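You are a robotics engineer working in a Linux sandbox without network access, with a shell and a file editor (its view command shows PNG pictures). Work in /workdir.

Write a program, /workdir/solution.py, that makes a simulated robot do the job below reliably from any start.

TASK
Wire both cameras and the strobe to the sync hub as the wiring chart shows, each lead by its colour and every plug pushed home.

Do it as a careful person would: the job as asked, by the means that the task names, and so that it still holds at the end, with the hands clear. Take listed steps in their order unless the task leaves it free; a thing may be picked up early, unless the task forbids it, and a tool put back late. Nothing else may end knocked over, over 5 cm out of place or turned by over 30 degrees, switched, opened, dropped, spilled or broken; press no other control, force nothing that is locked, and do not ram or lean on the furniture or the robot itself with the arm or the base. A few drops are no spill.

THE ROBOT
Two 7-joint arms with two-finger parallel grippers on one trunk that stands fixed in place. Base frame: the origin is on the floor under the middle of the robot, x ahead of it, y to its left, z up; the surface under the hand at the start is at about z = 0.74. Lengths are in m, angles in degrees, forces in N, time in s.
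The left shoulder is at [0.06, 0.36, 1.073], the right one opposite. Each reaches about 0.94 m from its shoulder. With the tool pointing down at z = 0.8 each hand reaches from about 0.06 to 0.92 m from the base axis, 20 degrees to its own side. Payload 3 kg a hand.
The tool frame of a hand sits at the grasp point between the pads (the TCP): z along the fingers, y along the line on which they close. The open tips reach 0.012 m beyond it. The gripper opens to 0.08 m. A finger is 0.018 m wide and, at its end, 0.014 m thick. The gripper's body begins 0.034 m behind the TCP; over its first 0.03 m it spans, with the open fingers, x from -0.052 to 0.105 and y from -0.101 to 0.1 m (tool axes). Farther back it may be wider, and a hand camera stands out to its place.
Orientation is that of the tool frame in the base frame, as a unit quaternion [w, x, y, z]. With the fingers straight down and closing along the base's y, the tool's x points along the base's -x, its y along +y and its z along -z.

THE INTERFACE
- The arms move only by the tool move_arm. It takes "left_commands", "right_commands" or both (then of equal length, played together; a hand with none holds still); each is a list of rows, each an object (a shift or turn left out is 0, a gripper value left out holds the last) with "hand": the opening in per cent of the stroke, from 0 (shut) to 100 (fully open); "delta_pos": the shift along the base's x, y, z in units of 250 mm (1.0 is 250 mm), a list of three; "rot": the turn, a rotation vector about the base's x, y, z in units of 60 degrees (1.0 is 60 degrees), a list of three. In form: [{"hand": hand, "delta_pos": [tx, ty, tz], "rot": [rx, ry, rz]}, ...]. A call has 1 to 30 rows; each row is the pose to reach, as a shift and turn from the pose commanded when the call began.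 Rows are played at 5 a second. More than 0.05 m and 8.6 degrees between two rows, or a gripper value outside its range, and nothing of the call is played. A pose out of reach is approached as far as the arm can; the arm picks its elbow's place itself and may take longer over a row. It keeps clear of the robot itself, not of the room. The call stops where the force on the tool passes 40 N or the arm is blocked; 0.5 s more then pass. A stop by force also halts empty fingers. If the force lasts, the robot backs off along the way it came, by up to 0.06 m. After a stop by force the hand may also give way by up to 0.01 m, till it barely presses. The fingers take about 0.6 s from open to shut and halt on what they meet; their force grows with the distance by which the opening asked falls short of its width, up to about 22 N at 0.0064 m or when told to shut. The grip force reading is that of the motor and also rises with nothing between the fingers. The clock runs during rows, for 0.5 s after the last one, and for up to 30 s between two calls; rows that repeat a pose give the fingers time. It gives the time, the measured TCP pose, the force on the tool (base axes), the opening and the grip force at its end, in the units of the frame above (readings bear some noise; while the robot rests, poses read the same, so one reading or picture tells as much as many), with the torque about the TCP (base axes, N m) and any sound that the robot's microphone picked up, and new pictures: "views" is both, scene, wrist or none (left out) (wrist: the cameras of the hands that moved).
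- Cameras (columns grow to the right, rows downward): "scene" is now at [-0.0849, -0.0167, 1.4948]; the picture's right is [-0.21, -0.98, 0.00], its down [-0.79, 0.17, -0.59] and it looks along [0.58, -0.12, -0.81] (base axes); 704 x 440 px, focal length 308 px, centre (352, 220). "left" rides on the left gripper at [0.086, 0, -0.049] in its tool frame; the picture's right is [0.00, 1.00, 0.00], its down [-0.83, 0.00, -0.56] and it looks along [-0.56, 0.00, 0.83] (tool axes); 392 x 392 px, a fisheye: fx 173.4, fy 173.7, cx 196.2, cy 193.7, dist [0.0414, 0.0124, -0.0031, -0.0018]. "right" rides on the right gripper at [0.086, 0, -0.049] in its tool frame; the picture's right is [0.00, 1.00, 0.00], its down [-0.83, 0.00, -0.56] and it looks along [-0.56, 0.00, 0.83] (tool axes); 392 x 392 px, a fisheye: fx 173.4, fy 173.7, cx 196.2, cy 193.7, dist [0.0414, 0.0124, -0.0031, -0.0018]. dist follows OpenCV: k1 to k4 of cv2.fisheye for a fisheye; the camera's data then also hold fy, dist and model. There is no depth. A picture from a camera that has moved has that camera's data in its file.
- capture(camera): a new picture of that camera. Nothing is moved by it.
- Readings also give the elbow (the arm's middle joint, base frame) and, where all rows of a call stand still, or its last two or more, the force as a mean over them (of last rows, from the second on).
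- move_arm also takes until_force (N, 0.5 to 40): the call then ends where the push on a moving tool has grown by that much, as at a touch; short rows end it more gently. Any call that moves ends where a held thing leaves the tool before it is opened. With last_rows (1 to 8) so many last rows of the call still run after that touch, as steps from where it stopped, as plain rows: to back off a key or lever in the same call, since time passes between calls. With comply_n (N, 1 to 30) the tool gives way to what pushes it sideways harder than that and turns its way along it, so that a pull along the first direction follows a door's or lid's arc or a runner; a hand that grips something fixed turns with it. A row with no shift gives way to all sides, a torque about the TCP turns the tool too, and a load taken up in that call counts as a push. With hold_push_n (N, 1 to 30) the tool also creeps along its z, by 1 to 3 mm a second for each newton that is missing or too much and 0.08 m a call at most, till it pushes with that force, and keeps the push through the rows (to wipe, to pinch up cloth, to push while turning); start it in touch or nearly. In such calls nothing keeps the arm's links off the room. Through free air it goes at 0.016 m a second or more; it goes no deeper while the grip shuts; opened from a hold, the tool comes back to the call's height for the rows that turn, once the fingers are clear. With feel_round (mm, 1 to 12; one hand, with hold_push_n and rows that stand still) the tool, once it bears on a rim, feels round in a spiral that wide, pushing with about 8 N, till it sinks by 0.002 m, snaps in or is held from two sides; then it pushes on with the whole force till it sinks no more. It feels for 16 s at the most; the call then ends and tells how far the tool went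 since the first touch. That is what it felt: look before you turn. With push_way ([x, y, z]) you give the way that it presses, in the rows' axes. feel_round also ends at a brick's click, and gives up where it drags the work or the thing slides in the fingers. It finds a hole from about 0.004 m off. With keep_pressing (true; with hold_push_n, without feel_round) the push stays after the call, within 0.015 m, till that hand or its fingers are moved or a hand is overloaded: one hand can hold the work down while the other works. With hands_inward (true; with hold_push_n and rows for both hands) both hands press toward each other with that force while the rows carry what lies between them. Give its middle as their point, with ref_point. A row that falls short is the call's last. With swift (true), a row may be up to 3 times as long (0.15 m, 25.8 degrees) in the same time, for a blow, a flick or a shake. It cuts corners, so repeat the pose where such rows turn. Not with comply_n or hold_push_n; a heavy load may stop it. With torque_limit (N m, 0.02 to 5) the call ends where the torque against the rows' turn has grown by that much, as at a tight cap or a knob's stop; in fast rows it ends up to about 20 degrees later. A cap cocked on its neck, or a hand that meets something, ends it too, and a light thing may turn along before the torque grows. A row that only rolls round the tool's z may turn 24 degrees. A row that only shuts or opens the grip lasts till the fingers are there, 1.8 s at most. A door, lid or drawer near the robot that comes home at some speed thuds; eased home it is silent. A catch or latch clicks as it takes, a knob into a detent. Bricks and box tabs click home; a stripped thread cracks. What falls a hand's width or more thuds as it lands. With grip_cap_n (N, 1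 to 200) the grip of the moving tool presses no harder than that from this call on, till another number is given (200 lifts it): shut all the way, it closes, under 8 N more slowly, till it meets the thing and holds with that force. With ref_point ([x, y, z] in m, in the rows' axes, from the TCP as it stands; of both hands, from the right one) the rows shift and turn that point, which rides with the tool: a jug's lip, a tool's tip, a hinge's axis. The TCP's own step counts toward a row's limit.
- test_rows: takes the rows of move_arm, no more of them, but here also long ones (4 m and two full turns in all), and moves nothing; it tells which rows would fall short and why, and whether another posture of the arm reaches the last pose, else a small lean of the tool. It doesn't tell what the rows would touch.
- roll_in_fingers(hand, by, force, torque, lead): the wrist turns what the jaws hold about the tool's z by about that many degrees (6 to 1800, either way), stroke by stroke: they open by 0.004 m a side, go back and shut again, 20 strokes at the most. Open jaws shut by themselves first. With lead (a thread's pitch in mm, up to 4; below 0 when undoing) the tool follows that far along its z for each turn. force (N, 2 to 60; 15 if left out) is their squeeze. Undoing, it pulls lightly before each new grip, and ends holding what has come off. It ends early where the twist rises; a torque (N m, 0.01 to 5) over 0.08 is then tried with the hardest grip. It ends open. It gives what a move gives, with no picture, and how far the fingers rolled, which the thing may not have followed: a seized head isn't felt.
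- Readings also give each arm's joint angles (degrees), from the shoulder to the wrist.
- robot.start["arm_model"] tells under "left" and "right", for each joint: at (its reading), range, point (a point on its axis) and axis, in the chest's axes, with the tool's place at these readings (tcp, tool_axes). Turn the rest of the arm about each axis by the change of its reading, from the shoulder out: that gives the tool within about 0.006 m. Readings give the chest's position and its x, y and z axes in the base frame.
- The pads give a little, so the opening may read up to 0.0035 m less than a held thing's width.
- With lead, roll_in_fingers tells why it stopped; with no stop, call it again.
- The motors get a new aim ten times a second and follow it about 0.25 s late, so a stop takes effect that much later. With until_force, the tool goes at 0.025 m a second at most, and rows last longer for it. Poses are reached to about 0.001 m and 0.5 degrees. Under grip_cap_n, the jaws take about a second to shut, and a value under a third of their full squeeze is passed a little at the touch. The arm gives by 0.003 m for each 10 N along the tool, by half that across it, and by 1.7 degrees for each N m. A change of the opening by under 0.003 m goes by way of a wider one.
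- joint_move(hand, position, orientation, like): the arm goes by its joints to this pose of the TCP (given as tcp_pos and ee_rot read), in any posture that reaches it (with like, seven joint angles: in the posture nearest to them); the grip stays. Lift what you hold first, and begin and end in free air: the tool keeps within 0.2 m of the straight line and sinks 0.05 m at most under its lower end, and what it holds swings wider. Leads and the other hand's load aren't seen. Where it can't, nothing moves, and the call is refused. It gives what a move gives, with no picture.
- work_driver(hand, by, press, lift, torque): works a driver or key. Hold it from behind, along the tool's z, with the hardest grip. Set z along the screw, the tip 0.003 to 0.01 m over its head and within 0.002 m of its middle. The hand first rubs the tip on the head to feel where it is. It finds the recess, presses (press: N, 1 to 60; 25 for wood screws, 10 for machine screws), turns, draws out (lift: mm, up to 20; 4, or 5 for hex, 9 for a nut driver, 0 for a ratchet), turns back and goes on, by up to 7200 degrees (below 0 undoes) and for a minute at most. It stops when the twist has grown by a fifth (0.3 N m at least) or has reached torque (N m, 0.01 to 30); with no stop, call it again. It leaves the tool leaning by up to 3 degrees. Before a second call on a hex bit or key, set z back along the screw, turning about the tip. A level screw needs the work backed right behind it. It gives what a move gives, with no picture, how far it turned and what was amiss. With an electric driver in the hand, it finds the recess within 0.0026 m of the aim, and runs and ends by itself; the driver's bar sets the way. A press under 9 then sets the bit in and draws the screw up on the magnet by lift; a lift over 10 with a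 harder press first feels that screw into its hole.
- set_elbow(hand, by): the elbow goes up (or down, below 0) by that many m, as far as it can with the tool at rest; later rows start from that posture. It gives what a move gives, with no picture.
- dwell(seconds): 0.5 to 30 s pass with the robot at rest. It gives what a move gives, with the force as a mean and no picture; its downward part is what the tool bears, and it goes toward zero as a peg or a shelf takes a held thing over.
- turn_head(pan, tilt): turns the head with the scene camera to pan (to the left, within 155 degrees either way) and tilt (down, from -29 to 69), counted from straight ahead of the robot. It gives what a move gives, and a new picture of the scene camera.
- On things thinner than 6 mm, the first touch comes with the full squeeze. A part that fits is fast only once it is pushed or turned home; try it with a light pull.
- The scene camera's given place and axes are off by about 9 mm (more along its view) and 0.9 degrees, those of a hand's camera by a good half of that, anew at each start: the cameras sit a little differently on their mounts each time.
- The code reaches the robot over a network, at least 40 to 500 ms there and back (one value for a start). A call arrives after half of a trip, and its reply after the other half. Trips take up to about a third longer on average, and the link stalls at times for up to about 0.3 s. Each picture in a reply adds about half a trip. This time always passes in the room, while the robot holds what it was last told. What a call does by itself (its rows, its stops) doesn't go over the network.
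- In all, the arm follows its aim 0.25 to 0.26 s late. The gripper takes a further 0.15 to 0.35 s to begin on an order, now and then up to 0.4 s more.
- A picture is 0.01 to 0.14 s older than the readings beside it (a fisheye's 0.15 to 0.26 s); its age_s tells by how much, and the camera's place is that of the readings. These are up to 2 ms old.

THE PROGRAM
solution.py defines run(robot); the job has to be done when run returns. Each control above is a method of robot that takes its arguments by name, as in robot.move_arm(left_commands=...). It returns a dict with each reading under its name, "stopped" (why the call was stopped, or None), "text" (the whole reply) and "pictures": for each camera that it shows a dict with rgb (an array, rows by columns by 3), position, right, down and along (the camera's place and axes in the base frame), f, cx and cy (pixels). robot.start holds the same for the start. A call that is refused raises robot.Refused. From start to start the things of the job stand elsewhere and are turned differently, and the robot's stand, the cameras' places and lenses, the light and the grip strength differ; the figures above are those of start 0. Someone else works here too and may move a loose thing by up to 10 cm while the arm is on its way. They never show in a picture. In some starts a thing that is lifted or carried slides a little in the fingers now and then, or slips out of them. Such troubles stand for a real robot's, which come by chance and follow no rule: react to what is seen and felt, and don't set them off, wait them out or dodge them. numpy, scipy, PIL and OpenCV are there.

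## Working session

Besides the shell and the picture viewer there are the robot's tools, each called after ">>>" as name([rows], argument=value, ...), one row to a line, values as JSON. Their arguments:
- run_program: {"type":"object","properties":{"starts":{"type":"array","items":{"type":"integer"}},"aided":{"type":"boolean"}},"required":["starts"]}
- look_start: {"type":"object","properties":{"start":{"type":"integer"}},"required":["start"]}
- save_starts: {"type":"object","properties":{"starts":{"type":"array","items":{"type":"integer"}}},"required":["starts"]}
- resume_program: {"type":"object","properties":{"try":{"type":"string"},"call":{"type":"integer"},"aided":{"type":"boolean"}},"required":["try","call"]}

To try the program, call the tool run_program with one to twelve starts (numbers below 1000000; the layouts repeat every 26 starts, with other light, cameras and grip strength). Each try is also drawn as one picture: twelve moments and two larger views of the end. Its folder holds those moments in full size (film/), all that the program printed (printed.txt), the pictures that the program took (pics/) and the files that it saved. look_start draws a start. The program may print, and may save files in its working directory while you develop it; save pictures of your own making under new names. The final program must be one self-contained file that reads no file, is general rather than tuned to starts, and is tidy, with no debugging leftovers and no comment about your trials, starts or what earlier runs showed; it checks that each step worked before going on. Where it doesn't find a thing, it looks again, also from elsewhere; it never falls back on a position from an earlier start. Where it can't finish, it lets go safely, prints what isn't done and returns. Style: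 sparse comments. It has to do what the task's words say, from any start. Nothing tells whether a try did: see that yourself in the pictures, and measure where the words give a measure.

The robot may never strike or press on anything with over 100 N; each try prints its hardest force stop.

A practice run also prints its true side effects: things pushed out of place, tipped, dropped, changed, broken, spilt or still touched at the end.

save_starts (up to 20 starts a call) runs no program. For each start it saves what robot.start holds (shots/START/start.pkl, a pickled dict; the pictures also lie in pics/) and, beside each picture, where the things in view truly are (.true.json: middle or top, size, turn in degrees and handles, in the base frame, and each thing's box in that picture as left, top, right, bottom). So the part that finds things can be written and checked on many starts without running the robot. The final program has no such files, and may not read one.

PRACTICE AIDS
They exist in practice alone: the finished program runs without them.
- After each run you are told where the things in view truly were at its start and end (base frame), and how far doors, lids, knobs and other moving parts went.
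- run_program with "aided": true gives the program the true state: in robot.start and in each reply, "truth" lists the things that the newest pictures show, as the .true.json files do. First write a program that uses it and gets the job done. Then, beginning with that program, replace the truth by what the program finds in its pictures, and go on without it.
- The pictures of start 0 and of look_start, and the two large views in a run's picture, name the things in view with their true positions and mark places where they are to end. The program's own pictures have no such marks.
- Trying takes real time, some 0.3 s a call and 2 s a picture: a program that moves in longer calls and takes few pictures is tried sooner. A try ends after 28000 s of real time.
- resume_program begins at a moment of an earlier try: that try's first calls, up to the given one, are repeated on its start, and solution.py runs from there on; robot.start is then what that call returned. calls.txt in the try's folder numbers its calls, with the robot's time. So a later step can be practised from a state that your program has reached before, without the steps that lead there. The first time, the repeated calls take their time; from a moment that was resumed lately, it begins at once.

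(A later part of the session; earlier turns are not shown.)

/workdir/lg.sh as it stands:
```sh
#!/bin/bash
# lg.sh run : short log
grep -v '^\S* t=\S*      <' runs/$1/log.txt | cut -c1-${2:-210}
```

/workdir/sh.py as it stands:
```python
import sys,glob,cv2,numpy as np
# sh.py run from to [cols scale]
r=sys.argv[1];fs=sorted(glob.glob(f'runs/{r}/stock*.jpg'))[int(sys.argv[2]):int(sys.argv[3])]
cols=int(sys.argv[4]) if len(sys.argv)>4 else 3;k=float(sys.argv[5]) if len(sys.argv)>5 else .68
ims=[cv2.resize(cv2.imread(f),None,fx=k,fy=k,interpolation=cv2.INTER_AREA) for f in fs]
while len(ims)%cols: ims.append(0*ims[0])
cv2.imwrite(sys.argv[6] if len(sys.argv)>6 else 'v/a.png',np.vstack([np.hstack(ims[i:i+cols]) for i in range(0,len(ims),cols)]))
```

>>> run_program(starts=[4,18,32,33,34,35,36,37,38,39,40,41], aided=true)

```text
start 4: the program ran to its end; ended at 1202 s after 460 calls; force stops 0; side effects: none; picture: runs/024_start4/film.png
truly, at the start (base frame, m): red lead middle [0.429, 0.057, 0.743]; red plug middle [0.458, 0.228, 0.747], turned -9.0 degrees; red plug middle [0.4, -0.114, 0.747], turned 170.0 degrees; green lead middle [0.426, -0.057, 0.744]; green plug middle [0.437, 0.147, 0.746], turned -4.0 degrees; green plug middle [0.416, -0.261, 0.746], turned 177.0 degrees; white lead middle [0.546, -0.125, 0.743]; white plug middle [0.549, 0.056, 0.746], turned 13.0 degrees; white plug middle [0.493, -0.303, 0.746], turned 162.0 degrees; blue lead middle [0.541, -0.121, 0.744]; blue plug middle [0.526, 0.081, 0.747], turned -5.0 degrees; blue plug middle [0.562, -0.322, 0.747], turned 176.0 degrees; yellow lead middle [0.613, -0.026, 0.743]; yellow plug middle [0.625, 0.148, 0.746], turned -2.0 degrees; yellow plug middle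 [0.602, -0.199, 0.746], turned 176.0 degrees; logger battery middle [0.605, -0.53, 0.748], turned 7.0 degrees
truly, at the end (base frame, m): red lead middle [0.544, 0.159, 0.767]; red plug middle [0.632, 0.235, 0.78], turned -90.0 degrees; red plug middle [0.633, 0.088, 0.78], turned -90.0 degrees; green lead middle [0.544, -0.217, 0.762]; green plug middle [0.633, -0.092, 0.78], turned -89.0 degrees; green plug middle [0.633, -0.339, 0.78], turned -90.0 degrees; white lead middle [0.543, -0.098, 0.76]; white plug middle [0.631, -0.002, 0.779], turned -104.0 degrees; white plug middle [0.631, -0.197, 0.78], turned -56.0 degrees; blue lead middle [0.545, -0.172, 0.761]; blue plug middle [0.632, -0.047, 0.78], turned -90.0 degrees; blue plug middle [0.633, -0.295, 0.78], turned -90.0 degrees; yellow lead middle [0.544, 0.118, 0.768]; yellow plug middle [0.633, 0.191, 0.78], turned 90.0 degrees; yellow plug middle [0.633, 0.043, 0.78], turned 90.0 degrees; diffuser cap middle [0.435, 0.49, 0.746], turned 90.0 degrees
A yellow plug is in its socket.
A yellow plug is in its socket.
A white plug is in its socket.
A white plug is in its socket.
A blue plug is in its socket.
A blue plug is in its socket.
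A green plug is in its socket.
A green plug is in its socket.
A red plug is in its socket.
A red plug is in its socket.
All five leads are wired.

start 18: the program ran to its end; ended at 1342 s after 478 calls; force stops 0; side effects: none; picture: runs/024_start18/film.png
truly, at the start (base frame, m): red lead middle [0.366, 0.194, 0.743]; red plug middle [0.377, 0.367, 0.747], turned -3.0 degrees; red plug middle [0.349, 0.022, 0.747], turned 171.0 degrees; green lead middle [0.357, -0.007, 0.743]; green plug middle [0.39, 0.194, 0.746], turned -9.0 degrees; green plug middle [0.324, -0.208, 0.746], turned 171.0 degrees; white lead middle [0.446, 0.043, 0.744]; white plug middle [0.456, 0.23, 0.746], turned -1.0 degrees; white plug middle [0.445, -0.143, 0.746], turned -180.0 degrees; blue lead middle [0.465, 0.099, 0.743]; blue plug middle [0.435, 0.3, 0.747], turned 1.0 degrees; blue plug middle [0.5, -0.101, 0.747], turned -171.0 degrees; yellow lead middle [0.557, 0.23, 0.743]; yellow plug middle [0.568, 0.404, 0.746], turned -3.0 degrees; yellow plug middle [0.548, 0.057, 0.746], turned 177.0 degrees; lens middle [0.465, 0.505, 0.759], turned 90.0 degrees
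truly, at the end (base frame, m): red lead middle [0.494, 0.259, 0.769]; red plug middle [0.582, 0.335, 0.78], turned -90.0 degrees; red plug middle [0.583, 0.188, 0.78], turned -90.0 degrees; green lead middle [0.494, -0.117, 0.763]; green plug middle [0.583, 0.008, 0.78], turned -91.0 degrees; green plug middle [0.583, -0.239, 0.78], turned -90.0 degrees; white lead middle [0.501, -0.007, 0.76]; white plug middle [0.581, 0.098, 0.78], turned -91.0 degrees; white plug middle [0.581, -0.097, 0.78], turned -90.0 degrees; blue lead middle [0.496, -0.069, 0.761]; blue plug middle [0.583, 0.053, 0.78], turned -90.0 degrees; blue plug middle [0.583, -0.195, 0.78], turned -90.0 degrees; yellow lead middle [0.494, 0.217, 0.767]; yellow plug middle [0.583, 0.291, 0.78], turned -92.0 degrees; yellow plug middle [0.583, 0.143, 0.78], turned 90.0 degrees; knurled nut middle [0.385, 0.51, 0.748], turned 90.0 degrees
truly, parts that move: tag box left front ear turns from 90 (shut) to 0 (open) degrees: -0 at the start, -0 to -0 on the way, -0 at the end
A yellow plug is in its socket.
A yellow plug is in its socket.
A red plug is in its socket.
A red plug is in its socket.
A white plug is in its socket.
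A white plug is in its socket.
A blue plug is in its socket.
Setback: something is in the way at the blue plug.
A blue plug is in its socket.
A green plug is in its socket.
A green plug is in its socket.
Setback: the right arm fell short.
All five leads are wired.

start 32: the program ran to its end; ended at 1055 s after 450 calls; force stops 0; side effects: none; picture: runs/024_start32/film.png
truly, at the start (base frame, m): red lead middle [0.289, -0.088, 0.743]; red plug middle [0.296, 0.085, 0.747], turned -2.0 degrees; red plug middle [0.282, -0.261, 0.747], turned 178.0 degrees; green lead middle [0.36, -0.183, 0.744]; green plug middle [0.375, 0.021, 0.746], turned 0.0 degrees; green plug middle [0.351, -0.386, 0.746], turned 177.0 degrees; white lead middle [0.346, 0.026, 0.743]; white plug middle [0.31, 0.209, 0.746], turned 9.0 degrees; white plug middle [0.388, -0.155, 0.746], turned -171.0 degrees; blue lead middle [0.454, -0.208, 0.743]; blue plug middle [0.419, -0.008, 0.747], turned 7.0 degrees; blue plug middle [0.489, -0.409, 0.747], turned -170.0 degrees; yellow lead middle [0.444, -0.023, 0.744]; yellow plug middle [0.45, 0.151, 0.746], turned -2.0 degrees; yellow plug middle [0.427, -0.196, 0.746], turned 173.0 degrees; wiring chart middle [0.774, 0.055, 0.873], turned -82.0 degrees
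truly, at the end (base frame, m): red lead middle [0.445, 0.16, 0.763]; red plug middle [0.532, 0.235, 0.78], turned -90.0 degrees; red plug middle [0.532, 0.089, 0.78], turned -91.0 degrees; green lead middle [0.445, -0.217, 0.762]; green plug middle [0.533, -0.092, 0.78], turned -90.0 degrees; green plug middle [0.533, -0.339, 0.78], turned -90.0 degrees; white lead middle [0.443, -0.102, 0.763]; white plug middle [0.531, -0.002, 0.78], turned -90.0 degrees; white plug middle [0.531, -0.197, 0.78], turned -90.0 degrees; blue lead middle [0.445, -0.171, 0.76]; blue plug middle [0.532, -0.047, 0.78], turned -90.0 degrees; blue plug middle [0.532, -0.294, 0.78], turned -91.0 degrees; yellow lead middle [0.445, 0.115, 0.763]; yellow plug middle [0.533, 0.191, 0.78], turned -91.0 degrees; yellow plug middle [0.533, 0.043, 0.78], turned -90.0 degrees; camera module middle [0.415, 0.485, 0.761], turned -76.0 degrees
A yellow plug is in its socket.
A yellow plug is in its socket.
A blue plug is in its socket.
A blue plug is in its socket.
A green plug is in its socket.
A green plug is in its socket.
Setback: the white cable is not where it seemed to be.
A red plug is in its socket.
A red plug is in its socket.
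A white plug is in its socket.
A white plug is in its socket.
All five leads are wired.

start 33: the program ran to its end; ended at 1113 s after 429 calls; force stops 0; side effects: none; picture: runs/024_start33/film.png
truly, at the start (base frame, m): red lead middle [0.321, 0.042, 0.743]; red plug middle [0.336, 0.215, 0.747], turned -5.0 degrees; red plug middle [0.306, -0.13, 0.747], turned 175.0 degrees; green lead middle [0.416, -0.099, 0.743]; green plug middle [0.41, 0.105, 0.746], turned 2.0 degrees; green plug middle [0.423, -0.303, 0.746], turned -178.0 degrees; white lead middle [0.443, 0.029, 0.744]; white plug middle [0.402, 0.209, 0.746], turned 17.0 degrees; white plug middle [0.439, -0.156, 0.746], turned 171.0 degrees; blue lead middle [0.507, -0.094, 0.743]; blue plug middle [0.501, 0.109, 0.747], turned 2.0 degrees; blue plug middle [0.514, -0.297, 0.747], turned -177.0 degrees; yellow lead middle [0.442, 0.126, 0.743]; yellow plug middle [0.423, 0.299, 0.746], turned 6.0 degrees; yellow plug middle [0.446, -0.048, 0.746], turned 177.0 degrees; wiring chart middle [0.745, 0.143, 0.873], turned -84.0 degrees
truly, at the end (base frame, m): red lead middle [0.444, 0.259, 0.766]; red plug middle [0.532, 0.335, 0.78], turned -90.0 degrees; red plug middle [0.532, 0.188, 0.78], turned -90.0 degrees; green lead middle [0.445, -0.117, 0.761]; green plug middle [0.533, 0.008, 0.78], turned -90.0 degrees; green plug middle [0.533, -0.239, 0.78], turned -90.0 degrees; white lead middle [0.443, -0.002, 0.762]; white plug middle [0.531, 0.098, 0.78], turned -90.0 degrees; white plug middle [0.531, -0.097, 0.779], turned -89.0 degrees; blue lead middle [0.446, -0.072, 0.759]; blue plug middle [0.532, 0.053, 0.78], turned -90.0 degrees; blue plug middle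 [0.533, -0.195, 0.78], turned -90.0 degrees; yellow lead middle [0.444, 0.214, 0.771]; yellow plug middle [0.533, 0.291, 0.78], turned 90.0 degrees; yellow plug middle [0.533, 0.143, 0.78], turned 90.0 degrees; lens middle [0.415, 0.505, 0.759], turned 90.0 degrees
truly, parts that move: tag box left inner wall turns from 90 (shut) to 0 (open) degrees: 0 at the start, 0 to 0 on the way, 0 at the end
A red plug is in its socket.
A red plug is in its socket.
A yellow plug is in its socket.
A yellow plug is in its socket.
A blue plug is in its socket.
A blue plug is in its socket.
A green plug is in its socket.
A green plug is in its socket.
A white plug is in its socket.
A white plug is in its socket.
All five leads are wired.

start 34: the program ran to its end; ended at 1385 s after 548 calls; force stops 0; side effects: none; picture: runs/024_start34/film.png
truly, at the start (base frame, m): red lead middle [0.365, 0.177, 0.743]; red plug middle [0.372, 0.351, 0.747], turned -2.0 degrees; red plug middle [0.358, 0.004, 0.747], turned 178.0 degrees; green lead middle [0.417, -0.112, 0.743]; green plug middle [0.38, 0.088, 0.746], turned 9.0 degrees; green plug middle [0.465, -0.31, 0.746], turned -165.0 degrees; white lead middle [0.525, 0.129, 0.744]; white plug middle [0.498, 0.314, 0.746], turned 8.0 degrees; white plug middle [0.553, -0.056, 0.746], turned -174.0 degrees; blue lead middle [0.466, 0.028, 0.743]; blue plug middle [0.469, 0.231, 0.747], turned -1.0 degrees; blue plug middle [0.463, -0.176, 0.747], turned 179.0 degrees; yellow lead middle [0.538, 0.036, 0.743]; yellow plug middle [0.536, 0.21, 0.746], turned 2.0 degrees; yellow plug middle [0.542, -0.138, 0.746], turned -177.0 degrees; lens middle [0.465, 0.505, 0.759], turned 90.0 degrees
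truly, at the end (base frame, m): red lead middle [0.498, 0.263, 0.782]; red plug middle [0.582, 0.335, 0.78], turned -90.0 degrees; red plug middle [0.583, 0.188, 0.78], turned 90.0 degrees; green lead middle [0.495, -0.117, 0.761]; green plug middle [0.583, 0.008, 0.78], turned -90.0 degrees; green plug middle [0.583, -0.239, 0.78], turned -90.0 degrees; white lead middle [0.493, 0.002, 0.766]; white plug middle [0.581, 0.098, 0.78], turned 90.0 degrees; white plug middle [0.581, -0.097, 0.78], turned 90.0 degrees; blue lead middle [0.494, -0.073, 0.764]; blue plug middle [0.583, 0.053, 0.78], turned -90.0 degrees; blue plug middle [0.582, -0.195, 0.78], turned -90.0 degrees; yellow lead middle [0.494, 0.227, 0.778]; yellow plug middle [0.583, 0.291, 0.78], turned 90.0 degrees; yellow plug middle [0.583, 0.143, 0.78], turned 90.0 degrees; knurled nut middle [0.385, 0.51, 0.748], turned 90.0 degrees
truly, parts that move: tag box left front ear turns from 90 (shut) to 0 (open) degrees: -0 at the start, -0 to -0 on the way, -0 at the end
A green plug is in its socket.
A green plug is in its socket.
Setback: something is in the way at the yellow plug.
A red plug is in its socket.
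Setback: the fingers do not hold the red plug squarely.
A red plug is in its socket.
Setback: something is in the way at the yellow plug.
A white plug is in its socket.
A white plug is in its socket.
A yellow plug is in its socket.
A yellow plug is in its socket.
A blue plug is in its socket.
A blue plug is in its socket.
Setback: the right arm fell short.
All five leads are wired.

start 35: the program ran to its end; ended at 1221 s after 463 calls; force stops 0; side effects: none; picture: runs/024_start35/film.png
truly, at the start (base frame, m): red lead middle [0.373, 0.133, 0.743]; red plug middle [0.412, 0.302, 0.747], turned -13.0 degrees; red plug middle [0.334, -0.036, 0.747], turned 167.0 degrees; green lead middle [0.383, 0.003, 0.743]; green plug middle [0.376, 0.207, 0.746], turned 1.0 degrees; green plug middle [0.393, -0.201, 0.746], turned -178.0 degrees; white lead middle [0.495, 0.042, 0.743]; white plug middle [0.484, 0.229, 0.746], turned 3.0 degrees; white plug middle [0.506, -0.144, 0.747], turned -176.0 degrees; blue lead middle [0.503, -0.101, 0.743]; blue plug middle [0.54, 0.099, 0.747], turned -11.0 degrees; blue plug middle [0.465, -0.301, 0.747], turned 169.0 degrees; yellow lead middle [0.56, 0.071, 0.743]; yellow plug middle [0.55, 0.245, 0.746], turned 3.0 degrees; yellow plug middle [0.571, -0.102, 0.746], turned -177.0 degrees; wiring chart middle [0.817, -0.02, 0.873], turned -84.0 degrees
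truly, at the end (base frame, m): red lead middle [0.494, 0.259, 0.766]; red plug middle [0.582, 0.335, 0.78], turned -90.0 degrees; red plug middle [0.582, 0.188, 0.78], turned -90.0 degrees; green lead middle [0.494, -0.116, 0.765]; green plug middle [0.583, 0.008, 0.78], turned -90.0 degrees; green plug middle [0.583, -0.239, 0.78], turned -90.0 degrees; white lead middle [0.493, -0.001, 0.761]; white plug middle [0.581, 0.098, 0.78], turned -93.0 degrees; white plug middle [0.581, -0.097, 0.78], turned -90.0 degrees; blue lead middle [0.495, -0.072, 0.762]; blue plug middle [0.583, 0.053, 0.78], turned -90.0 degrees; blue plug middle [0.583, -0.195, 0.78], turned -90.0 degrees; yellow lead middle [0.496, 0.214, 0.763]; yellow plug middle [0.583, 0.291, 0.78], turned -91.0 degrees; yellow plug middle [0.583, 0.143, 0.78], turned -90.0 degrees; knurled nut middle [0.385, 0.51, 0.748], turned 90.0 degrees
truly, parts that move: tag box left front ear turns from 90 (shut) to 0 (open) degrees: -0 at the start, -0 to -0 on the way, -0 at the end
A yellow plug is in its socket.
A yellow plug is in its socket.
A white plug is in its socket.
A white plug is in its socket.
A blue plug is in its socket.
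A blue plug is in its socket.
A green plug is in its socket.
A green plug is in its socket.
A red plug is in its socket.
A red plug is in its socket.
All five leads are wired.

start 36: the program ran to its end; ended at 925 s after 363 calls; force stops 1, the hardest at 40 N; side effects: none; picture: runs/024_start36/film.png
truly, at the start (base frame, m): red lead middle [0.374, 0.199, 0.743]; red plug middle [0.413, 0.368, 0.747], turned -13.0 degrees; red plug middle [0.334, 0.03, 0.747], turned 167.0 degrees; green lead middle [0.424, -0.093, 0.744]; green plug middle [0.413, 0.111, 0.746], turned 1.0 degrees; green plug middle [0.435, -0.297, 0.746], turned -178.0 degrees; white lead middle [0.409, 0.048, 0.744]; white plug middle [0.403, 0.232, 0.746], turned 9.0 degrees; white plug middle [0.365, -0.131, 0.746], turned 161.0 degrees; blue lead middle [0.455, 0.063, 0.743]; blue plug middle [0.416, 0.263, 0.747], turned 9.0 degrees; blue plug middle [0.479, -0.138, 0.747], turned 179.0 degrees; yellow lead middle [0.499, 0.177, 0.743]; yellow plug middle [0.471, 0.348, 0.746], turned 10.0 degrees; yellow plug middle [0.519, 0.004, 0.746], turned -172.0 degrees; lens middle [0.465, 0.505, 0.759], turned 90.0 degrees
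truly, at the end (base frame, m): red lead middle [0.494, 0.259, 0.765]; red plug middle [0.583, 0.335, 0.78], turned -90.0 degrees; red plug middle [0.582, 0.188, 0.78], turned -90.0 degrees; green lead middle [0.495, -0.118, 0.761]; green plug middle [0.583, 0.008, 0.78], turned -90.0 degrees; green plug middle [0.583, -0.239, 0.78], turned -90.0 degrees; white lead middle [0.493, -0.002, 0.763]; white plug middle [0.581, 0.098, 0.78], turned -90.0 degrees; white plug middle [0.581, -0.097, 0.78], turned -90.0 degrees; blue lead middle [0.496, -0.073, 0.759]; blue plug middle [0.583, 0.053, 0.78], turned -90.0 degrees; blue plug middle [0.583, -0.195, 0.78], turned -90.0 degrees; yellow lead middle [0.495, 0.214, 0.764]; yellow plug middle [0.583, 0.291, 0.78], turned -90.0 degrees; yellow plug middle [0.583, 0.143, 0.78], turned -91.0 degrees; knurled nut middle [0.385, 0.51, 0.748], turned 90.0 degrees
truly, parts that move: tag box left front ear turns from 90 (shut) to 0 (open) degrees: -0 at the start, -0 to -0 on the way, -0 at the end
A yellow plug is in its socket.
A yellow plug is in its socket.
A blue plug is in its socket.
A blue plug is in its socket.
A green plug is in its socket.
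A green plug is in its socket.
A white plug is in its socket.
A white plug is in its socket.
A red plug is in its socket.
A red plug is in its socket.
All five leads are wired.

start 37: the program ran to its end; ended at 1010 s after 371 calls; force stops 0; side effects: none; picture: runs/024_start37/film.png
truly, at the start (base frame, m): red lead middle [0.403, -0.103, 0.743]; red plug middle [0.405, 0.07, 0.747], turned -1.0 degrees; red plug middle [0.401, -0.277, 0.747], turned 179.0 degrees; green lead middle [0.461, -0.198, 0.743]; green plug middle [0.426, 0.003, 0.746], turned 9.0 degrees; green plug middle [0.494, -0.399, 0.746], turned -175.0 degrees; white lead middle [0.465, 0.029, 0.743]; white plug middle [0.435, 0.213, 0.746], turned 9.0 degrees; white plug middle [0.516, -0.149, 0.747], turned -157.0 degrees; blue lead middle [0.498, -0.111, 0.743]; blue plug middle [0.534, 0.089, 0.747], turned -9.0 degrees; blue plug middle [0.453, -0.309, 0.747], turned 164.0 degrees; yellow lead middle [0.612, 0.034, 0.743]; yellow plug middle [0.617, 0.208, 0.746], turned -1.0 degrees; yellow plug middle [0.608, -0.14, 0.746], turned 179.0 degrees; lens middle [0.515, 0.405, 0.759], turned 90.0 degrees
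truly, at the end (base frame, m): red lead middle [0.544, 0.159, 0.766]; red plug middle [0.632, 0.235, 0.78], turned -90.0 degrees; red plug middle [0.632, 0.088, 0.78], turned -90.0 degrees; green lead middle [0.544, -0.218, 0.763]; green plug middle [0.633, -0.092, 0.78], turned -89.0 degrees; green plug middle [0.633, -0.339, 0.78], turned -90.0 degrees; white lead middle [0.543, -0.098, 0.763]; white plug middle [0.631, -0.002, 0.78], turned 90.0 degrees; white plug middle [0.631, -0.197, 0.78], turned 88.0 degrees; blue lead middle [0.545, -0.172, 0.761]; blue plug middle [0.632, -0.047, 0.78], turned -90.0 degrees; blue plug middle [0.633, -0.295, 0.78], turned -90.0 degrees; yellow lead middle [0.544, 0.115, 0.765]; yellow plug middle [0.633, 0.191, 0.78], turned -90.0 degrees; yellow plug middle [0.633, 0.043, 0.78], turned -90.0 degrees; diffuser cap middle [0.435, 0.49, 0.746], turned 90.0 degrees
A yellow plug is in its socket.
A yellow plug is in its socket.
A white plug is in its socket.
A white plug is in its socket.
A blue plug is in its socket.
A blue plug is in its socket.
A green plug is in its socket.
A green plug is in its socket.
A red plug is in its socket.
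A red plug is in its socket.
Setback: the right arm fell short.
All five leads are wired.

start 38: the program ran to its end; ended at 1150 s after 443 calls; force stops 0; side effects: none; picture: runs/024_start38/film.png
truly, at the start (base frame, m): red lead middle [0.284, -0.026, 0.743]; red plug middle [0.288, 0.147, 0.747], turned -1.0 degrees; red plug middle [0.281, -0.2, 0.747], turned 179.0 degrees; green lead middle [0.324, -0.106, 0.743]; green plug middle [0.347, 0.097, 0.746], turned -6.0 degrees; green plug middle [0.303, -0.308, 0.746], turned 174.0 degrees; white lead middle [0.479, -0.02, 0.744]; white plug middle [0.46, 0.164, 0.746], turned -2.0 degrees; white plug middle [0.549, -0.189, 0.746], turned -145.0 degrees; blue lead middle [0.446, -0.195, 0.743]; blue plug middle [0.413, 0.006, 0.747], turned 9.0 degrees; blue plug middle [0.476, -0.396, 0.747], turned -172.0 degrees; yellow lead middle [0.468, -0.116, 0.744]; yellow plug middle [0.536, 0.042, 0.746], turned -15.0 degrees; yellow plug middle [0.363, -0.253, 0.746], turned 133.0 degrees; logger battery middle [0.505, -0.58, 0.748], turned 7.0 degrees
truly, at the end (base frame, m): red lead middle [0.444, 0.109, 0.767]; red plug middle [0.532, 0.186, 0.78], turned -90.0 degrees; red plug middle [0.532, 0.038, 0.78], turned -89.0 degrees; green lead middle [0.445, -0.267, 0.761]; green plug middle [0.533, -0.142, 0.78], turned -90.0 degrees; green plug middle [0.533, -0.389, 0.78], turned -90.0 degrees; white lead middle [0.443, -0.153, 0.763]; white plug middle [0.531, -0.052, 0.78], turned -89.0 degrees; white plug middle [0.531, -0.247, 0.78], turned -90.0 degrees; blue lead middle [0.446, -0.222, 0.759]; blue plug middle [0.532, -0.097, 0.78], turned -90.0 degrees; blue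 plug middle [0.533, -0.345, 0.78], turned -90.0 degrees; yellow lead middle [0.444, 0.065, 0.765]; yellow plug middle [0.533, 0.141, 0.78], turned -91.0 degrees; yellow plug middle [0.533, -0.007, 0.78], turned -90.0 degrees; motion logger middle [0.385, -0.57, 0.748], turned -10.0 degrees
Setback: the fingers do not hold just the yellow cable.
A blue plug is in its socket.
A blue plug is in its socket.
A green plug is in its socket.
A green plug is in its socket.
A yellow plug is in its socket.
A yellow plug is in its socket.
A white plug is in its socket.
A white plug is in its socket.
A red plug is in its socket.
A red plug is in its socket.
Setback: the left arm fell short.
Setback: the left arm fell short.
All five leads are wired.

start 39: the program ran to its end; ended at 1373 s after 540 calls; force stops 1, the hardest at 40 N; side effects: none; picture: runs/024_start39/film.png
truly, at the start (base frame, m): red lead middle [0.497, 0.13, 0.743]; red plug middle [0.563, 0.291, 0.747], turned -22.0 degrees; red plug middle [0.434, -0.031, 0.747], turned 160.0 degrees; green lead middle [0.466, -0.132, 0.743]; green plug middle [0.539, 0.057, 0.746], turned -30.0 degrees; green plug middle [0.435, -0.333, 0.746], turned 175.0 degrees; white lead middle [0.577, 0.032, 0.743]; white plug middle [0.565, 0.212, 0.746], turned -17.0 degrees; white plug middle [0.643, -0.141, 0.746], turned -158.0 degrees; blue lead middle [0.586, -0.197, 0.743]; blue plug middle [0.56, 0.005, 0.747], turned 9.0 degrees; blue plug middle [0.611, -0.399, 0.747], turned -173.0 degrees; yellow lead middle [0.576, -0.008, 0.75]; yellow plug middle [0.622, 0.156, 0.746], turned -24.0 degrees; yellow plug middle [0.596, -0.173, 0.746], turned -158.0 degrees; motion logger middle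 [0.535, -0.52, 0.748], turned -10.0 degrees
truly, at the end (base frame, m): red lead middle [0.594, 0.158, 0.768]; red plug middle [0.682, 0.235, 0.78], turned -90.0 degrees; red plug middle [0.682, 0.088, 0.78], turned -90.0 degrees; green lead middle [0.596, -0.217, 0.758]; green plug middle [0.683, -0.092, 0.78], turned -90.0 degrees; green plug middle [0.683, -0.339, 0.78], turned -90.0 degrees; white lead middle [0.603, -0.08, 0.764]; white plug middle [0.681, -0.002, 0.78], turned -88.0 degrees; white plug middle [0.681, -0.197, 0.78], turned -91.0 degrees; blue lead middle [0.595, -0.172, 0.761]; blue plug middle [0.682, -0.047, 0.78], turned -90.0 degrees; blue plug middle [0.683, -0.295, 0.78], turned -90.0 degrees; yellow lead middle [0.597, 0.11, 0.766]; yellow plug middle [0.683, 0.191, 0.779], turned -85.0 degrees; yellow plug middle [0.683, 0.043, 0.78], turned -90.0 degrees; diffuser cap middle [0.485, 0.49, 0.746], turned 90.0 degrees
A yellow plug is in its socket.
A yellow plug is in its socket.
A red plug is in its socket.
A red plug is in its socket.
Setback: something is in the way at the blue plug.
A green plug is in its socket.
A green plug is in its socket.
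Setback: something is in the way at the blue plug.
A white plug is in its socket.
A white plug is in its socket.
A blue plug is in its socket.
A blue plug is in its socket.
All five leads are wired.

start 40: the program ran to its end; ended at 1277 s after 483 calls; force stops 0; side effects: none; picture: runs/024_start40/film.png
truly, at the start (base frame, m): red lead middle [0.38, 0.1, 0.743]; red plug middle [0.414, 0.27, 0.747], turned -11.0 degrees; red plug middle [0.346, -0.07, 0.747], turned 169.0 degrees; green lead middle [0.415, -0.123, 0.744]; green plug middle [0.448, 0.076, 0.746], turned 162.0 degrees; green plug middle [0.428, -0.325, 0.746], turned 9.0 degrees; white lead middle [0.446, -0.015, 0.743]; white plug middle [0.377, 0.158, 0.747], turned 27.0 degrees; white plug middle [0.5, -0.194, 0.746], turned -164.0 degrees; blue lead middle [0.55, -0.128, 0.743]; blue plug middle [0.572, 0.074, 0.747], turned -6.0 degrees; blue plug middle [0.527, -0.33, 0.747], turned 174.0 degrees; yellow lead middle [0.493, 0.109, 0.743]; yellow plug middle [0.468, 0.282, 0.746], turned 8.0 degrees; yellow plug middle [0.52, -0.063, 0.746], turned -172.0 degrees; wiring chart middle [0.818, -0.086, 0.873], turned -102.0 degrees
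truly, at the end (base frame, m): red lead middle [0.494, 0.21, 0.766]; red plug middle [0.583, 0.285, 0.78], turned -90.0 degrees; red plug middle [0.582, 0.138, 0.78], turned -91.0 degrees; green lead middle [0.494, -0.166, 0.762]; green plug middle [0.583, -0.042, 0.78], turned -90.0 degrees; green plug middle [0.583, -0.289, 0.78], turned -90.0 degrees; white lead middle [0.493, -0.049, 0.767]; white plug middle [0.581, 0.048, 0.78], turned 87.0 degrees; white plug middle [0.581, -0.147, 0.78], turned 89.0 degrees; blue lead middle [0.496, -0.122, 0.759]; blue plug middle [0.583, 0.003, 0.78], turned -90.0 degrees; blue plug middle [0.583, -0.245, 0.78], turned -90.0 degrees; yellow lead middle [0.495, 0.166, 0.765]; yellow plug middle [0.583, 0.241, 0.78], turned -90.0 degrees; yellow plug middle [0.583, 0.093, 0.78], turned -90.0 degrees; diffuser cap middle [0.385, 0.54, 0.746], turned 90.0 degrees
A yellow plug is in its socket.
A yellow plug is in its socket.
A blue plug is in its socket.
A blue plug is in its socket.
A green plug is in its socket.
A green plug is in its socket.
A white plug is in its socket.
A white plug is in its socket.
A red plug is in its socket.
A red plug is in its socket.
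All five leads are wired.

start 41: the program ran to its end; ended at 2037 s after 747 calls; force stops 0; side effects: none; picture: runs/024_start41/film.png
truly, at the start (base frame, m): red lead middle [0.481, 0.193, 0.743]; red plug middle [0.515, 0.363, 0.747], turned -11.0 degrees; red plug middle [0.448, 0.023, 0.747], turned 169.0 degrees; green lead middle [0.488, 0.069, 0.743]; green plug middle [0.486, 0.273, 0.746], turned 0.0 degrees; green plug middle [0.493, -0.134, 0.746], turned -179.0 degrees; white lead middle [0.625, -0.058, 0.745]; white plug middle [0.515, 0.067, 0.747], turned 70.0 degrees; white plug middle [0.627, -0.232, 0.746], turned 163.0 degrees; blue lead middle [0.608, -0.011, 0.743]; blue plug middle [0.64, 0.189, 0.747], turned -4.0 degrees; blue plug middle [0.576, -0.211, 0.747], turned 176.0 degrees; yellow lead middle [0.588, 0.155, 0.743]; yellow plug middle [0.613, 0.326, 0.746], turned -8.0 degrees; yellow plug middle [0.537, -0.011, 0.746], turned 158.0 degrees; motion logger middle [0.535, -0.42, 0.748], turned -10.0 degrees
truly, at the end (base frame, m): red lead middle [0.594, 0.259, 0.768]; red plug middle [0.682, 0.335, 0.78], turned -90.0 degrees; red plug middle [0.682, 0.188, 0.78], turned -90.0 degrees; green lead middle [0.6, -0.124, 0.767]; green plug middle [0.683, 0.008, 0.78], turned -90.0 degrees; green plug middle [0.683, -0.239, 0.78], turned -90.0 degrees; white lead middle [0.592, -0.002, 0.765]; white plug middle [0.681, 0.098, 0.78], turned -89.0 degrees; white plug middle [0.681, -0.097, 0.78], turned -90.0 degrees; blue lead middle [0.477, 0.13, 0.744]; blue plug middle [0.465, 0.332, 0.748], turned -89.0 degrees; blue plug middle [0.51, -0.07, 0.748], turned 85.0 degrees; yellow lead middle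 [0.594, 0.216, 0.766]; yellow plug middle [0.683, 0.291, 0.78], turned -90.0 degrees; yellow plug middle [0.683, 0.143, 0.78], turned -91.0 degrees; knurled nut middle [0.485, 0.51, 0.748], turned 90.0 degrees
truly, parts that move: tag box left front ear turns from 90 (shut) to 0 (open) degrees: -0 at the start, -0 to -0 on the way, -0 at the end
Setback: the fingers do not hold the blue plug squarely.
Setback: the fingers do not hold the blue plug squarely.
A green plug is in its socket.
A green plug is in its socket.
Setback: the fingers do not hold the blue plug squarely.
Setback: the fingers do not hold the blue plug squarely.
A yellow plug is in its socket.
Setback: the fingers do not hold the blue plug squarely.
Setback: the lead slipped out of the fingers.
A yellow plug is in its socket.
A red plug is in its socket.
A red plug is in its socket.
A white plug is in its socket.
A white plug is in its socket.
Setback: the fingers do not hold the blue plug squarely.
Setback: the fingers do not hold the blue plug squarely.
Setback: the fingers do not hold the blue plug squarely.
Setback: the fingers do not hold the blue plug squarely.
Setback: the fingers do not hold the blue plug squarely.
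Setback: the fingers do not hold the blue plug squarely.
Setback: the fingers do not hold the blue plug squarely.
Setback: the fingers do not hold the blue plug squarely.
Setback: the fingers do not hold the blue plug squarely.
Setback: the fingers do not hold the blue plug squarely.
Setback: the fingers do not hold the blue plug squarely.
Setback: the fingers do not hold the blue plug squarely.
Setback: the fingers do not hold the blue plug squarely.
Setback: the fingers do not hold the blue plug squarely.
Setback: the fingers do not hold the blue plug squarely.
Setback: the fingers do not hold the blue plug squarely.
Setback: the fingers do not hold the blue plug squarely.
Giving up: the job takes too many steps.
Not wired: blue.
```

```bash
cd /workdir && ./lg.sh 024_start41 170 | grep -v "press \|text\|centred" | head -24; grep -h "squarely" runs/024_start41/log.txt | awk '{print $13,$14}' | tr '\n' ';'; echo; grep -h SHORT runs/024_*/log.txt | cut -c1-420; grep -B8 -A3 "squarely" runs/024_start34/log.txt | grep -v "^\[[0-9]* t=[0-9]*\]      <" | cut -c1-170
```

```text
[33 t=70] STOCK 0 home 0 7.5s pic 041_right
[33 t=70] draw_out <white [-0.068 -0.334  0.006] h-110 p0 s1.11> .
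[33 t=70] pinch white P([-0.052  -0.2853  0.0138] yaw27) 0.04156452676216031 P([-0.1826 -0.3253  0.0318] yaw77)
[39 t=98]   down right P([-0.0524 -0.2844  0.0138] yaw27) open 0.0418 off [-0.9 -0.2  0.4]
[47 t=121] STOCK 1 home 0 5.4s pic 060_right
[47 t=121] draw_out <white [-0.1208 -0.142   0.002 ] h0 p0 s1.00> .
[47 t=121] pinch white P([-0.1201 -0.116   0.012 ] yaw94) 0.013999999999999999 P([-0.18  -0.096  0.03 ] yaw94)
[54 t=147]   down right P([-0.1211 -0.1161  0.012 ] yaw94) open 0.0137 off [-2.2  0.4  0.5]
[62 t=165] STOCK 2 home 0 5.3s pic 079_right
[62 t=165] draw_out <blue [-0.054  0.088  0.006] h80 p0 s1.10> .
[62 t=165] pinch blue P([-0.0615  0.0309  0.0138] yaw23) 0.056176914536239776 P([-0.1427  0.0709  0.0318] yaw83)
[68 t=191]   down right P([-0.0615  0.0309  0.0138] yaw23) open 0.0564 off [0.4 1.3 1.1]
[76 t=212] STOCK 3 home 0 5.4s pic 097_right
[76 t=212] plug_in <blue [-0.132 -0.276  0.006] h-80 p0 s1.11>
[82 t=230]   sight <blue [-0.1335 -0.273   0.0071] h-85 p0 s0.75> err(along,across,up) [-0.3  2.7 -0.9] h -56.2 p 0.3
[85 t=239]   TROUBLE shut_on the fingers do not hold the blue plug squarely right 0.0138 P([-0.1338 -0.2709  0.0145] yaw95) F [ 0.6 -0.2 -0.1] [ 24.7  32.9  -3.7 126.3 -1
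[91 t=250] STOCK 4 home 0 5.6s pic 114_right
[91 t=250] plug_in <blue [-0.122  0.126  0.006] h70 p0 s1.13>
[97 t=268]   sight <blue [-0.1217  0.1248  0.0071] h65 p-0 s0.79> err(along,across,up) [ 0.2 -2.3 -0.9] h 70.5 p -0.4
[101 t=279]   TROUBLE shut_on the fingers do not hold the blue plug squarely left 0.0132 P([-0.1225  0.1235  0.017 ] yaw-115) F [0.7 0.2 0.1] [ 17.6  31.7  -2.4 128.8 -12
[107 t=290] STOCK 5 home 0 5.5s pic 133_right
[107 t=290] draw_out <blue [-0.138 -0.102  0.002] h0 p0 s1.00> .
[107 t=290] pinch blue P([-0.136 -0.15   0.012] yaw-89) 0.013999999999999999 P([-0.19 -0.15  0.03] yaw-89)
[113 t=316]   down left P([-0.137 -0.15   0.012] yaw-89) open 0.0141 off [ 0.1 -0.6  2.2]
squarely right;squarely left;squarely right;squarely right;squarely right;squarely right;squarely right;squarely right;squarely right;squarely right;squarely right;squarely left;squarely right;squarely right;squarely left;squarely left;squarely left;squarely right;squarely left;squarely right;squarely right;squarely left;
[423 t=1209]   SHORT P([-0.1022 -0.0473  0.1611] yaw0) P([-0.11   -0.0446  0.16  ] yaw0) [ 42.4  41.   -3.3 105.1  -6.5  28.4  45.4] [ 42.1  20.9   1.5 117.3  -0.9  41.4  44. ] clock: 1208.6 | left_tcp_pos: [0.3602, 0.5398, 1.0691] | left_ee_rot: [0.0, 0.0, 1.0, -0.002] | left_force: [1.1, 0.9, 1.1] | left_torque: [-0.03, 0.02, -0.02] | left_opening: 0.0191 | left_finger_force: 0.0 | left_joint angles: [-30.0, -35.7,
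[493 t=1264]   SHORT P([-0.1022 -0.0485  0.159 ] yaw-0) P([-0.11   -0.0451  0.16  ] yaw0) [ 42.2  40.7  -3.1 106.   -6.3  27.2  45.3] [ 42.   21.1   1.5 117.2  -0.9  41.6  44.2] clock: 1264.0 | left_tcp_pos: [0.3602, 0.5399, 1.0699] | left_ee_rot: [0.0, 0.002, 1.0, -0.001] | left_force: [0.0, 0.2, 0.1] | left_torque: [-0.01, 0.01, 0.02] | left_opening: 0.0186 | left_finger_force: 0.2 | left_joint angles: [-30.5, -35.
[285 t=796]   SHORT P([-0.1017 -0.2924  0.1587] yaw-180) P([-0.11   -0.2939  0.16  ] yaw-180) [   5.6   29.9    0.7  128.    -4.6   14.5 -169.9] [   2.6    6.2    5.2  140.    -1.    33.5 -171.8] clock: 796.5 | left_tcp_pos: [0.3606, 0.5396, 1.07] | left_ee_rot: [0.0, -0.001, 1.0, -0.001] | left_force: [-0.2, 1.0, -0.4] | left_torque: [0.02, 0.03, 0.02] | left_opening: 0.0227 | left_finger_force: 0.0 | left_joint ang
[374 t=988]   SHORT P([-0.102  -0.1955  0.1597] yaw-0) P([-0.11   -0.1947  0.16  ] yaw0) [56.2 57.9 -3.2 72.  -5.3 46.1 58.1] [56.9 40.3  1.1 85.1 -1.2 54.  58.3] clock: 987.7 | left_tcp_pos: [0.4428, -0.2476, 0.8998] | left_ee_rot: [0.004, 0.002, 1.0, -0.003] | left_force: [0.5, -0.3, -0.6] | left_torque: [0.01, 0.03, 0.01] | left_opening: 0.0181 | left_finger_force: 0.1 | left_joint angles: [56.9, 40.3, 1.1, 85.1, 
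[388 t=1022]   SHORT P([-0.101  -0.0421  0.1587] yaw180) P([-0.11   -0.0441  0.16  ] yaw180) [  47.7   39.4   -2.5  107.6   -9.1   28.1 -126.5] [  44.8   21.     5.1  117.6   -2.9   41.2 -128.5] clock: 1021.7 | left_tcp_pos: [0.4441, -0.0942, 0.8988] | left_ee_rot: [0.002, 1.0, -0.003, 0.002] | left_force: [0.1, -0.1, -0.8] | left_torque: [-0.05, 0.04, 0.02] | left_opening: 0.0225 | left_finger_force: 0.0 | left_join
[248 t=643]      MISSING white
[248 t=643] plug_in <red [-0.12   0.064  0.006] h-160 p0 s1.19>
[254 t=657]   sight <red [-0.124   0.0666  0.0088] h-165 p-1 s0.95> err(along,across,up) [ 2.4  0.3 -2.2] h -179.3 p -1.4
[257 t=666]   TROUBLE shut_on the fingers do not hold the red plug squarely right 0.02 P([-0.1203  0.0677  0.0167] yaw15) F [ 0.1  0.  -0.6] [49.5 48.9  2.  92.7  1.6 42.
[267 t=681] STOCK 13 home 3 9.1s pic 308_right
```

```bash
cd /workdir && python sh.py 024_start41 0 6 3 0.6 v/b.png
```

```text
(no output)
```

View /workdir/v/b.png

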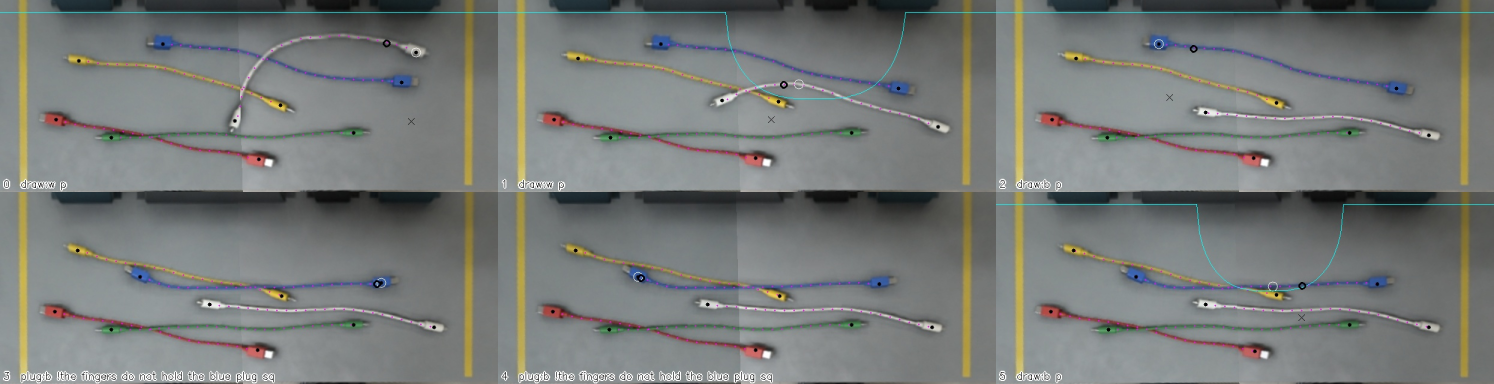

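```bash
cd /workdir && grep -h "squarely" runs/024_start41/log.txt | awk '{print $15}' | tr '\n' ' '; echo; for s in 18 34 37 38; do grep -B2 -A3 SHORT runs/024_start$s/log.txt | cut -c1-150; done; grep -n "^42[0-4]" runs/024_start18/calls.txt | cut -c1-400; grep -h "slipped" -B6 runs/024_start41/log.txt | cut -c1-170
```

```text
0.0138 0.0132 0.0132 0.0133 0.0132 0.0133 0.0133 0.0137 0.0133 0.0132 0.0133 0.0133 0.0133 0.0136 0.0136 0.0135 0.0132 0.0135 0.0133 0.013 0.0133 0.0135 
[416 t=1193] press_again <blue [-0.0145 -0.045   0.04  ] h0 p0 s1.00>
[421 t=1204]    press {} False [0.2 0.6 0. ]
[423 t=1209]   SHORT P([-0.1022 -0.0473  0.1611] yaw0) P([-0.11   -0.0446  0.16  ] yaw0) [ 42.4  41.   -3.3 105.1  -6.5  28.4  45.4] [ 42.1  20.9   1.
[423 t=1209]   TROUBLE press_again the right arm fell short pic 437_right
[423 t=1209] press_again <white [-0.0145  0.      0.04  ] h0 p0 s1.00>
[428 t=1220]    press {} False [ 1.3  0.  -0.3]
[486 t=1249] press_again <blue [-0.0145 -0.045   0.04  ] h0 p0 s1.00>
[491 t=1260]    press {} False [0.3 0.  0.1]
[493 t=1264]   SHORT P([-0.1022 -0.0485  0.159 ] yaw-0) P([-0.11   -0.0451  0.16  ] yaw0) [ 42.2  40.7  -3.1 106.   -6.3  27.2  45.3] [ 42.   21.1   1
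[493 t=1264]   TROUBLE press_again the right arm fell short pic 507_right
[493 t=1264] press_again <white [-0.0145  0.      0.04  ] h0 p0 s1.00>
[498 t=1275]    press {} False [ 0.4  0.3 -0.2]
[278 t=780] press_again <blue [-0.0145 -0.293   0.04  ] h0 p0 s1.00>
[283 t=792]    press {} False [0.2 0.2 0. ]
[285 t=796]   SHORT P([-0.1017 -0.2924  0.1587] yaw-180) P([-0.11   -0.2939  0.16  ] yaw-180) [   5.6   29.9    0.7  128.    -4.6   14.5 -169.9] [   2
[285 t=796]   TROUBLE press_again the right arm fell short pic 313_right
[285 t=796] press_again <white [-0.0145 -0.195   0.04  ] h0 p0 s1.00>
[290 t=812]    press {} False [ 0.5 -0.   0. ]
[366 t=966] press_again <white [-0.0145 -0.195   0.04  ] h0 p0 s1.00>
[372 t=983]    press {} False [ 0.1  0.  -0.1]
[374 t=988]   SHORT P([-0.102  -0.1955  0.1597] yaw-0) P([-0.11   -0.1947  0.16  ] yaw0) [56.2 57.9 -3.2 72.  -5.3 46.1 58.1] [56.9 40.3  1.1 85.1 -1.
[374 t=988]   TROUBLE press_again the left arm fell short pic 395_right
[374 t=988] press_again <green [-0.0145 -0.09    0.04  ] h0 p0 s1.00>
[379 t=1002]    press {} False [ 0.2 -0.6 -0.3]
[381 t=1007] press_again <blue [-0.0145 -0.045   0.04  ] h0 p0 s1.00>
[386 t=1017]    press {} False [ 0.4 -0.1  0.1]
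[388 t=1022]   SHORT P([-0.101  -0.0421  0.1587] yaw180) P([-0.11   -0.0441  0.16  ] yaw180) [  47.7   39.4   -2.5  107.6   -9.1   28.1 -126.5] [  44.
[388 t=1022]   TROUBLE press_again the left arm fell short pic 395_right
[388 t=1022] press_again <white [-0.0145  0.      0.04  ] h0 p0 s1.00>
[393 t=1032]    press {} False [0.2 0.2 0.1]
420:420 1201.8 s move_arm
421:421 1204.2 s move_arm
422:422 1206.3 s move_arm
423:423 1208.6 s move_arm
424:424 1210.2 s joint_move
[255 t=724]      <white [-0.162  0.01   0.006] h80 p0 s0.92> err [-0.3 -3.6 -1. ] -5
[255 t=724] plug_in <yellow [-0.15  -0.08   0.006] h-90 p0 s1.11>
[261 t=742]   sight <yellow [-0.1517 -0.0786  0.0066] h-92 p1 s0.98> err(along,across,up) [-0.8  0.   0.6] h -0.8 p 0.7
[265 t=753]   gripped left 0.0105 G(f0 l6 [-0.002   0.      0.0129])
[269 t=769]    stopped move_arm stopped in row 4 (left hand): the held thing left the tool; the commanded pose is now the measured one
[269 t=769]    press {'feel_round': 4} False [ 3.2 -1.1  0. ]
[269 t=769]   TROUBLE push_home the lead slipped out of the fingers left 0.0 P([-0.0272  0.0439  0.0532] yaw-0) F [-0.1  0.1  0.6] [ 37.9  40.3 -17.8 108.4  18.8  28.3   
```

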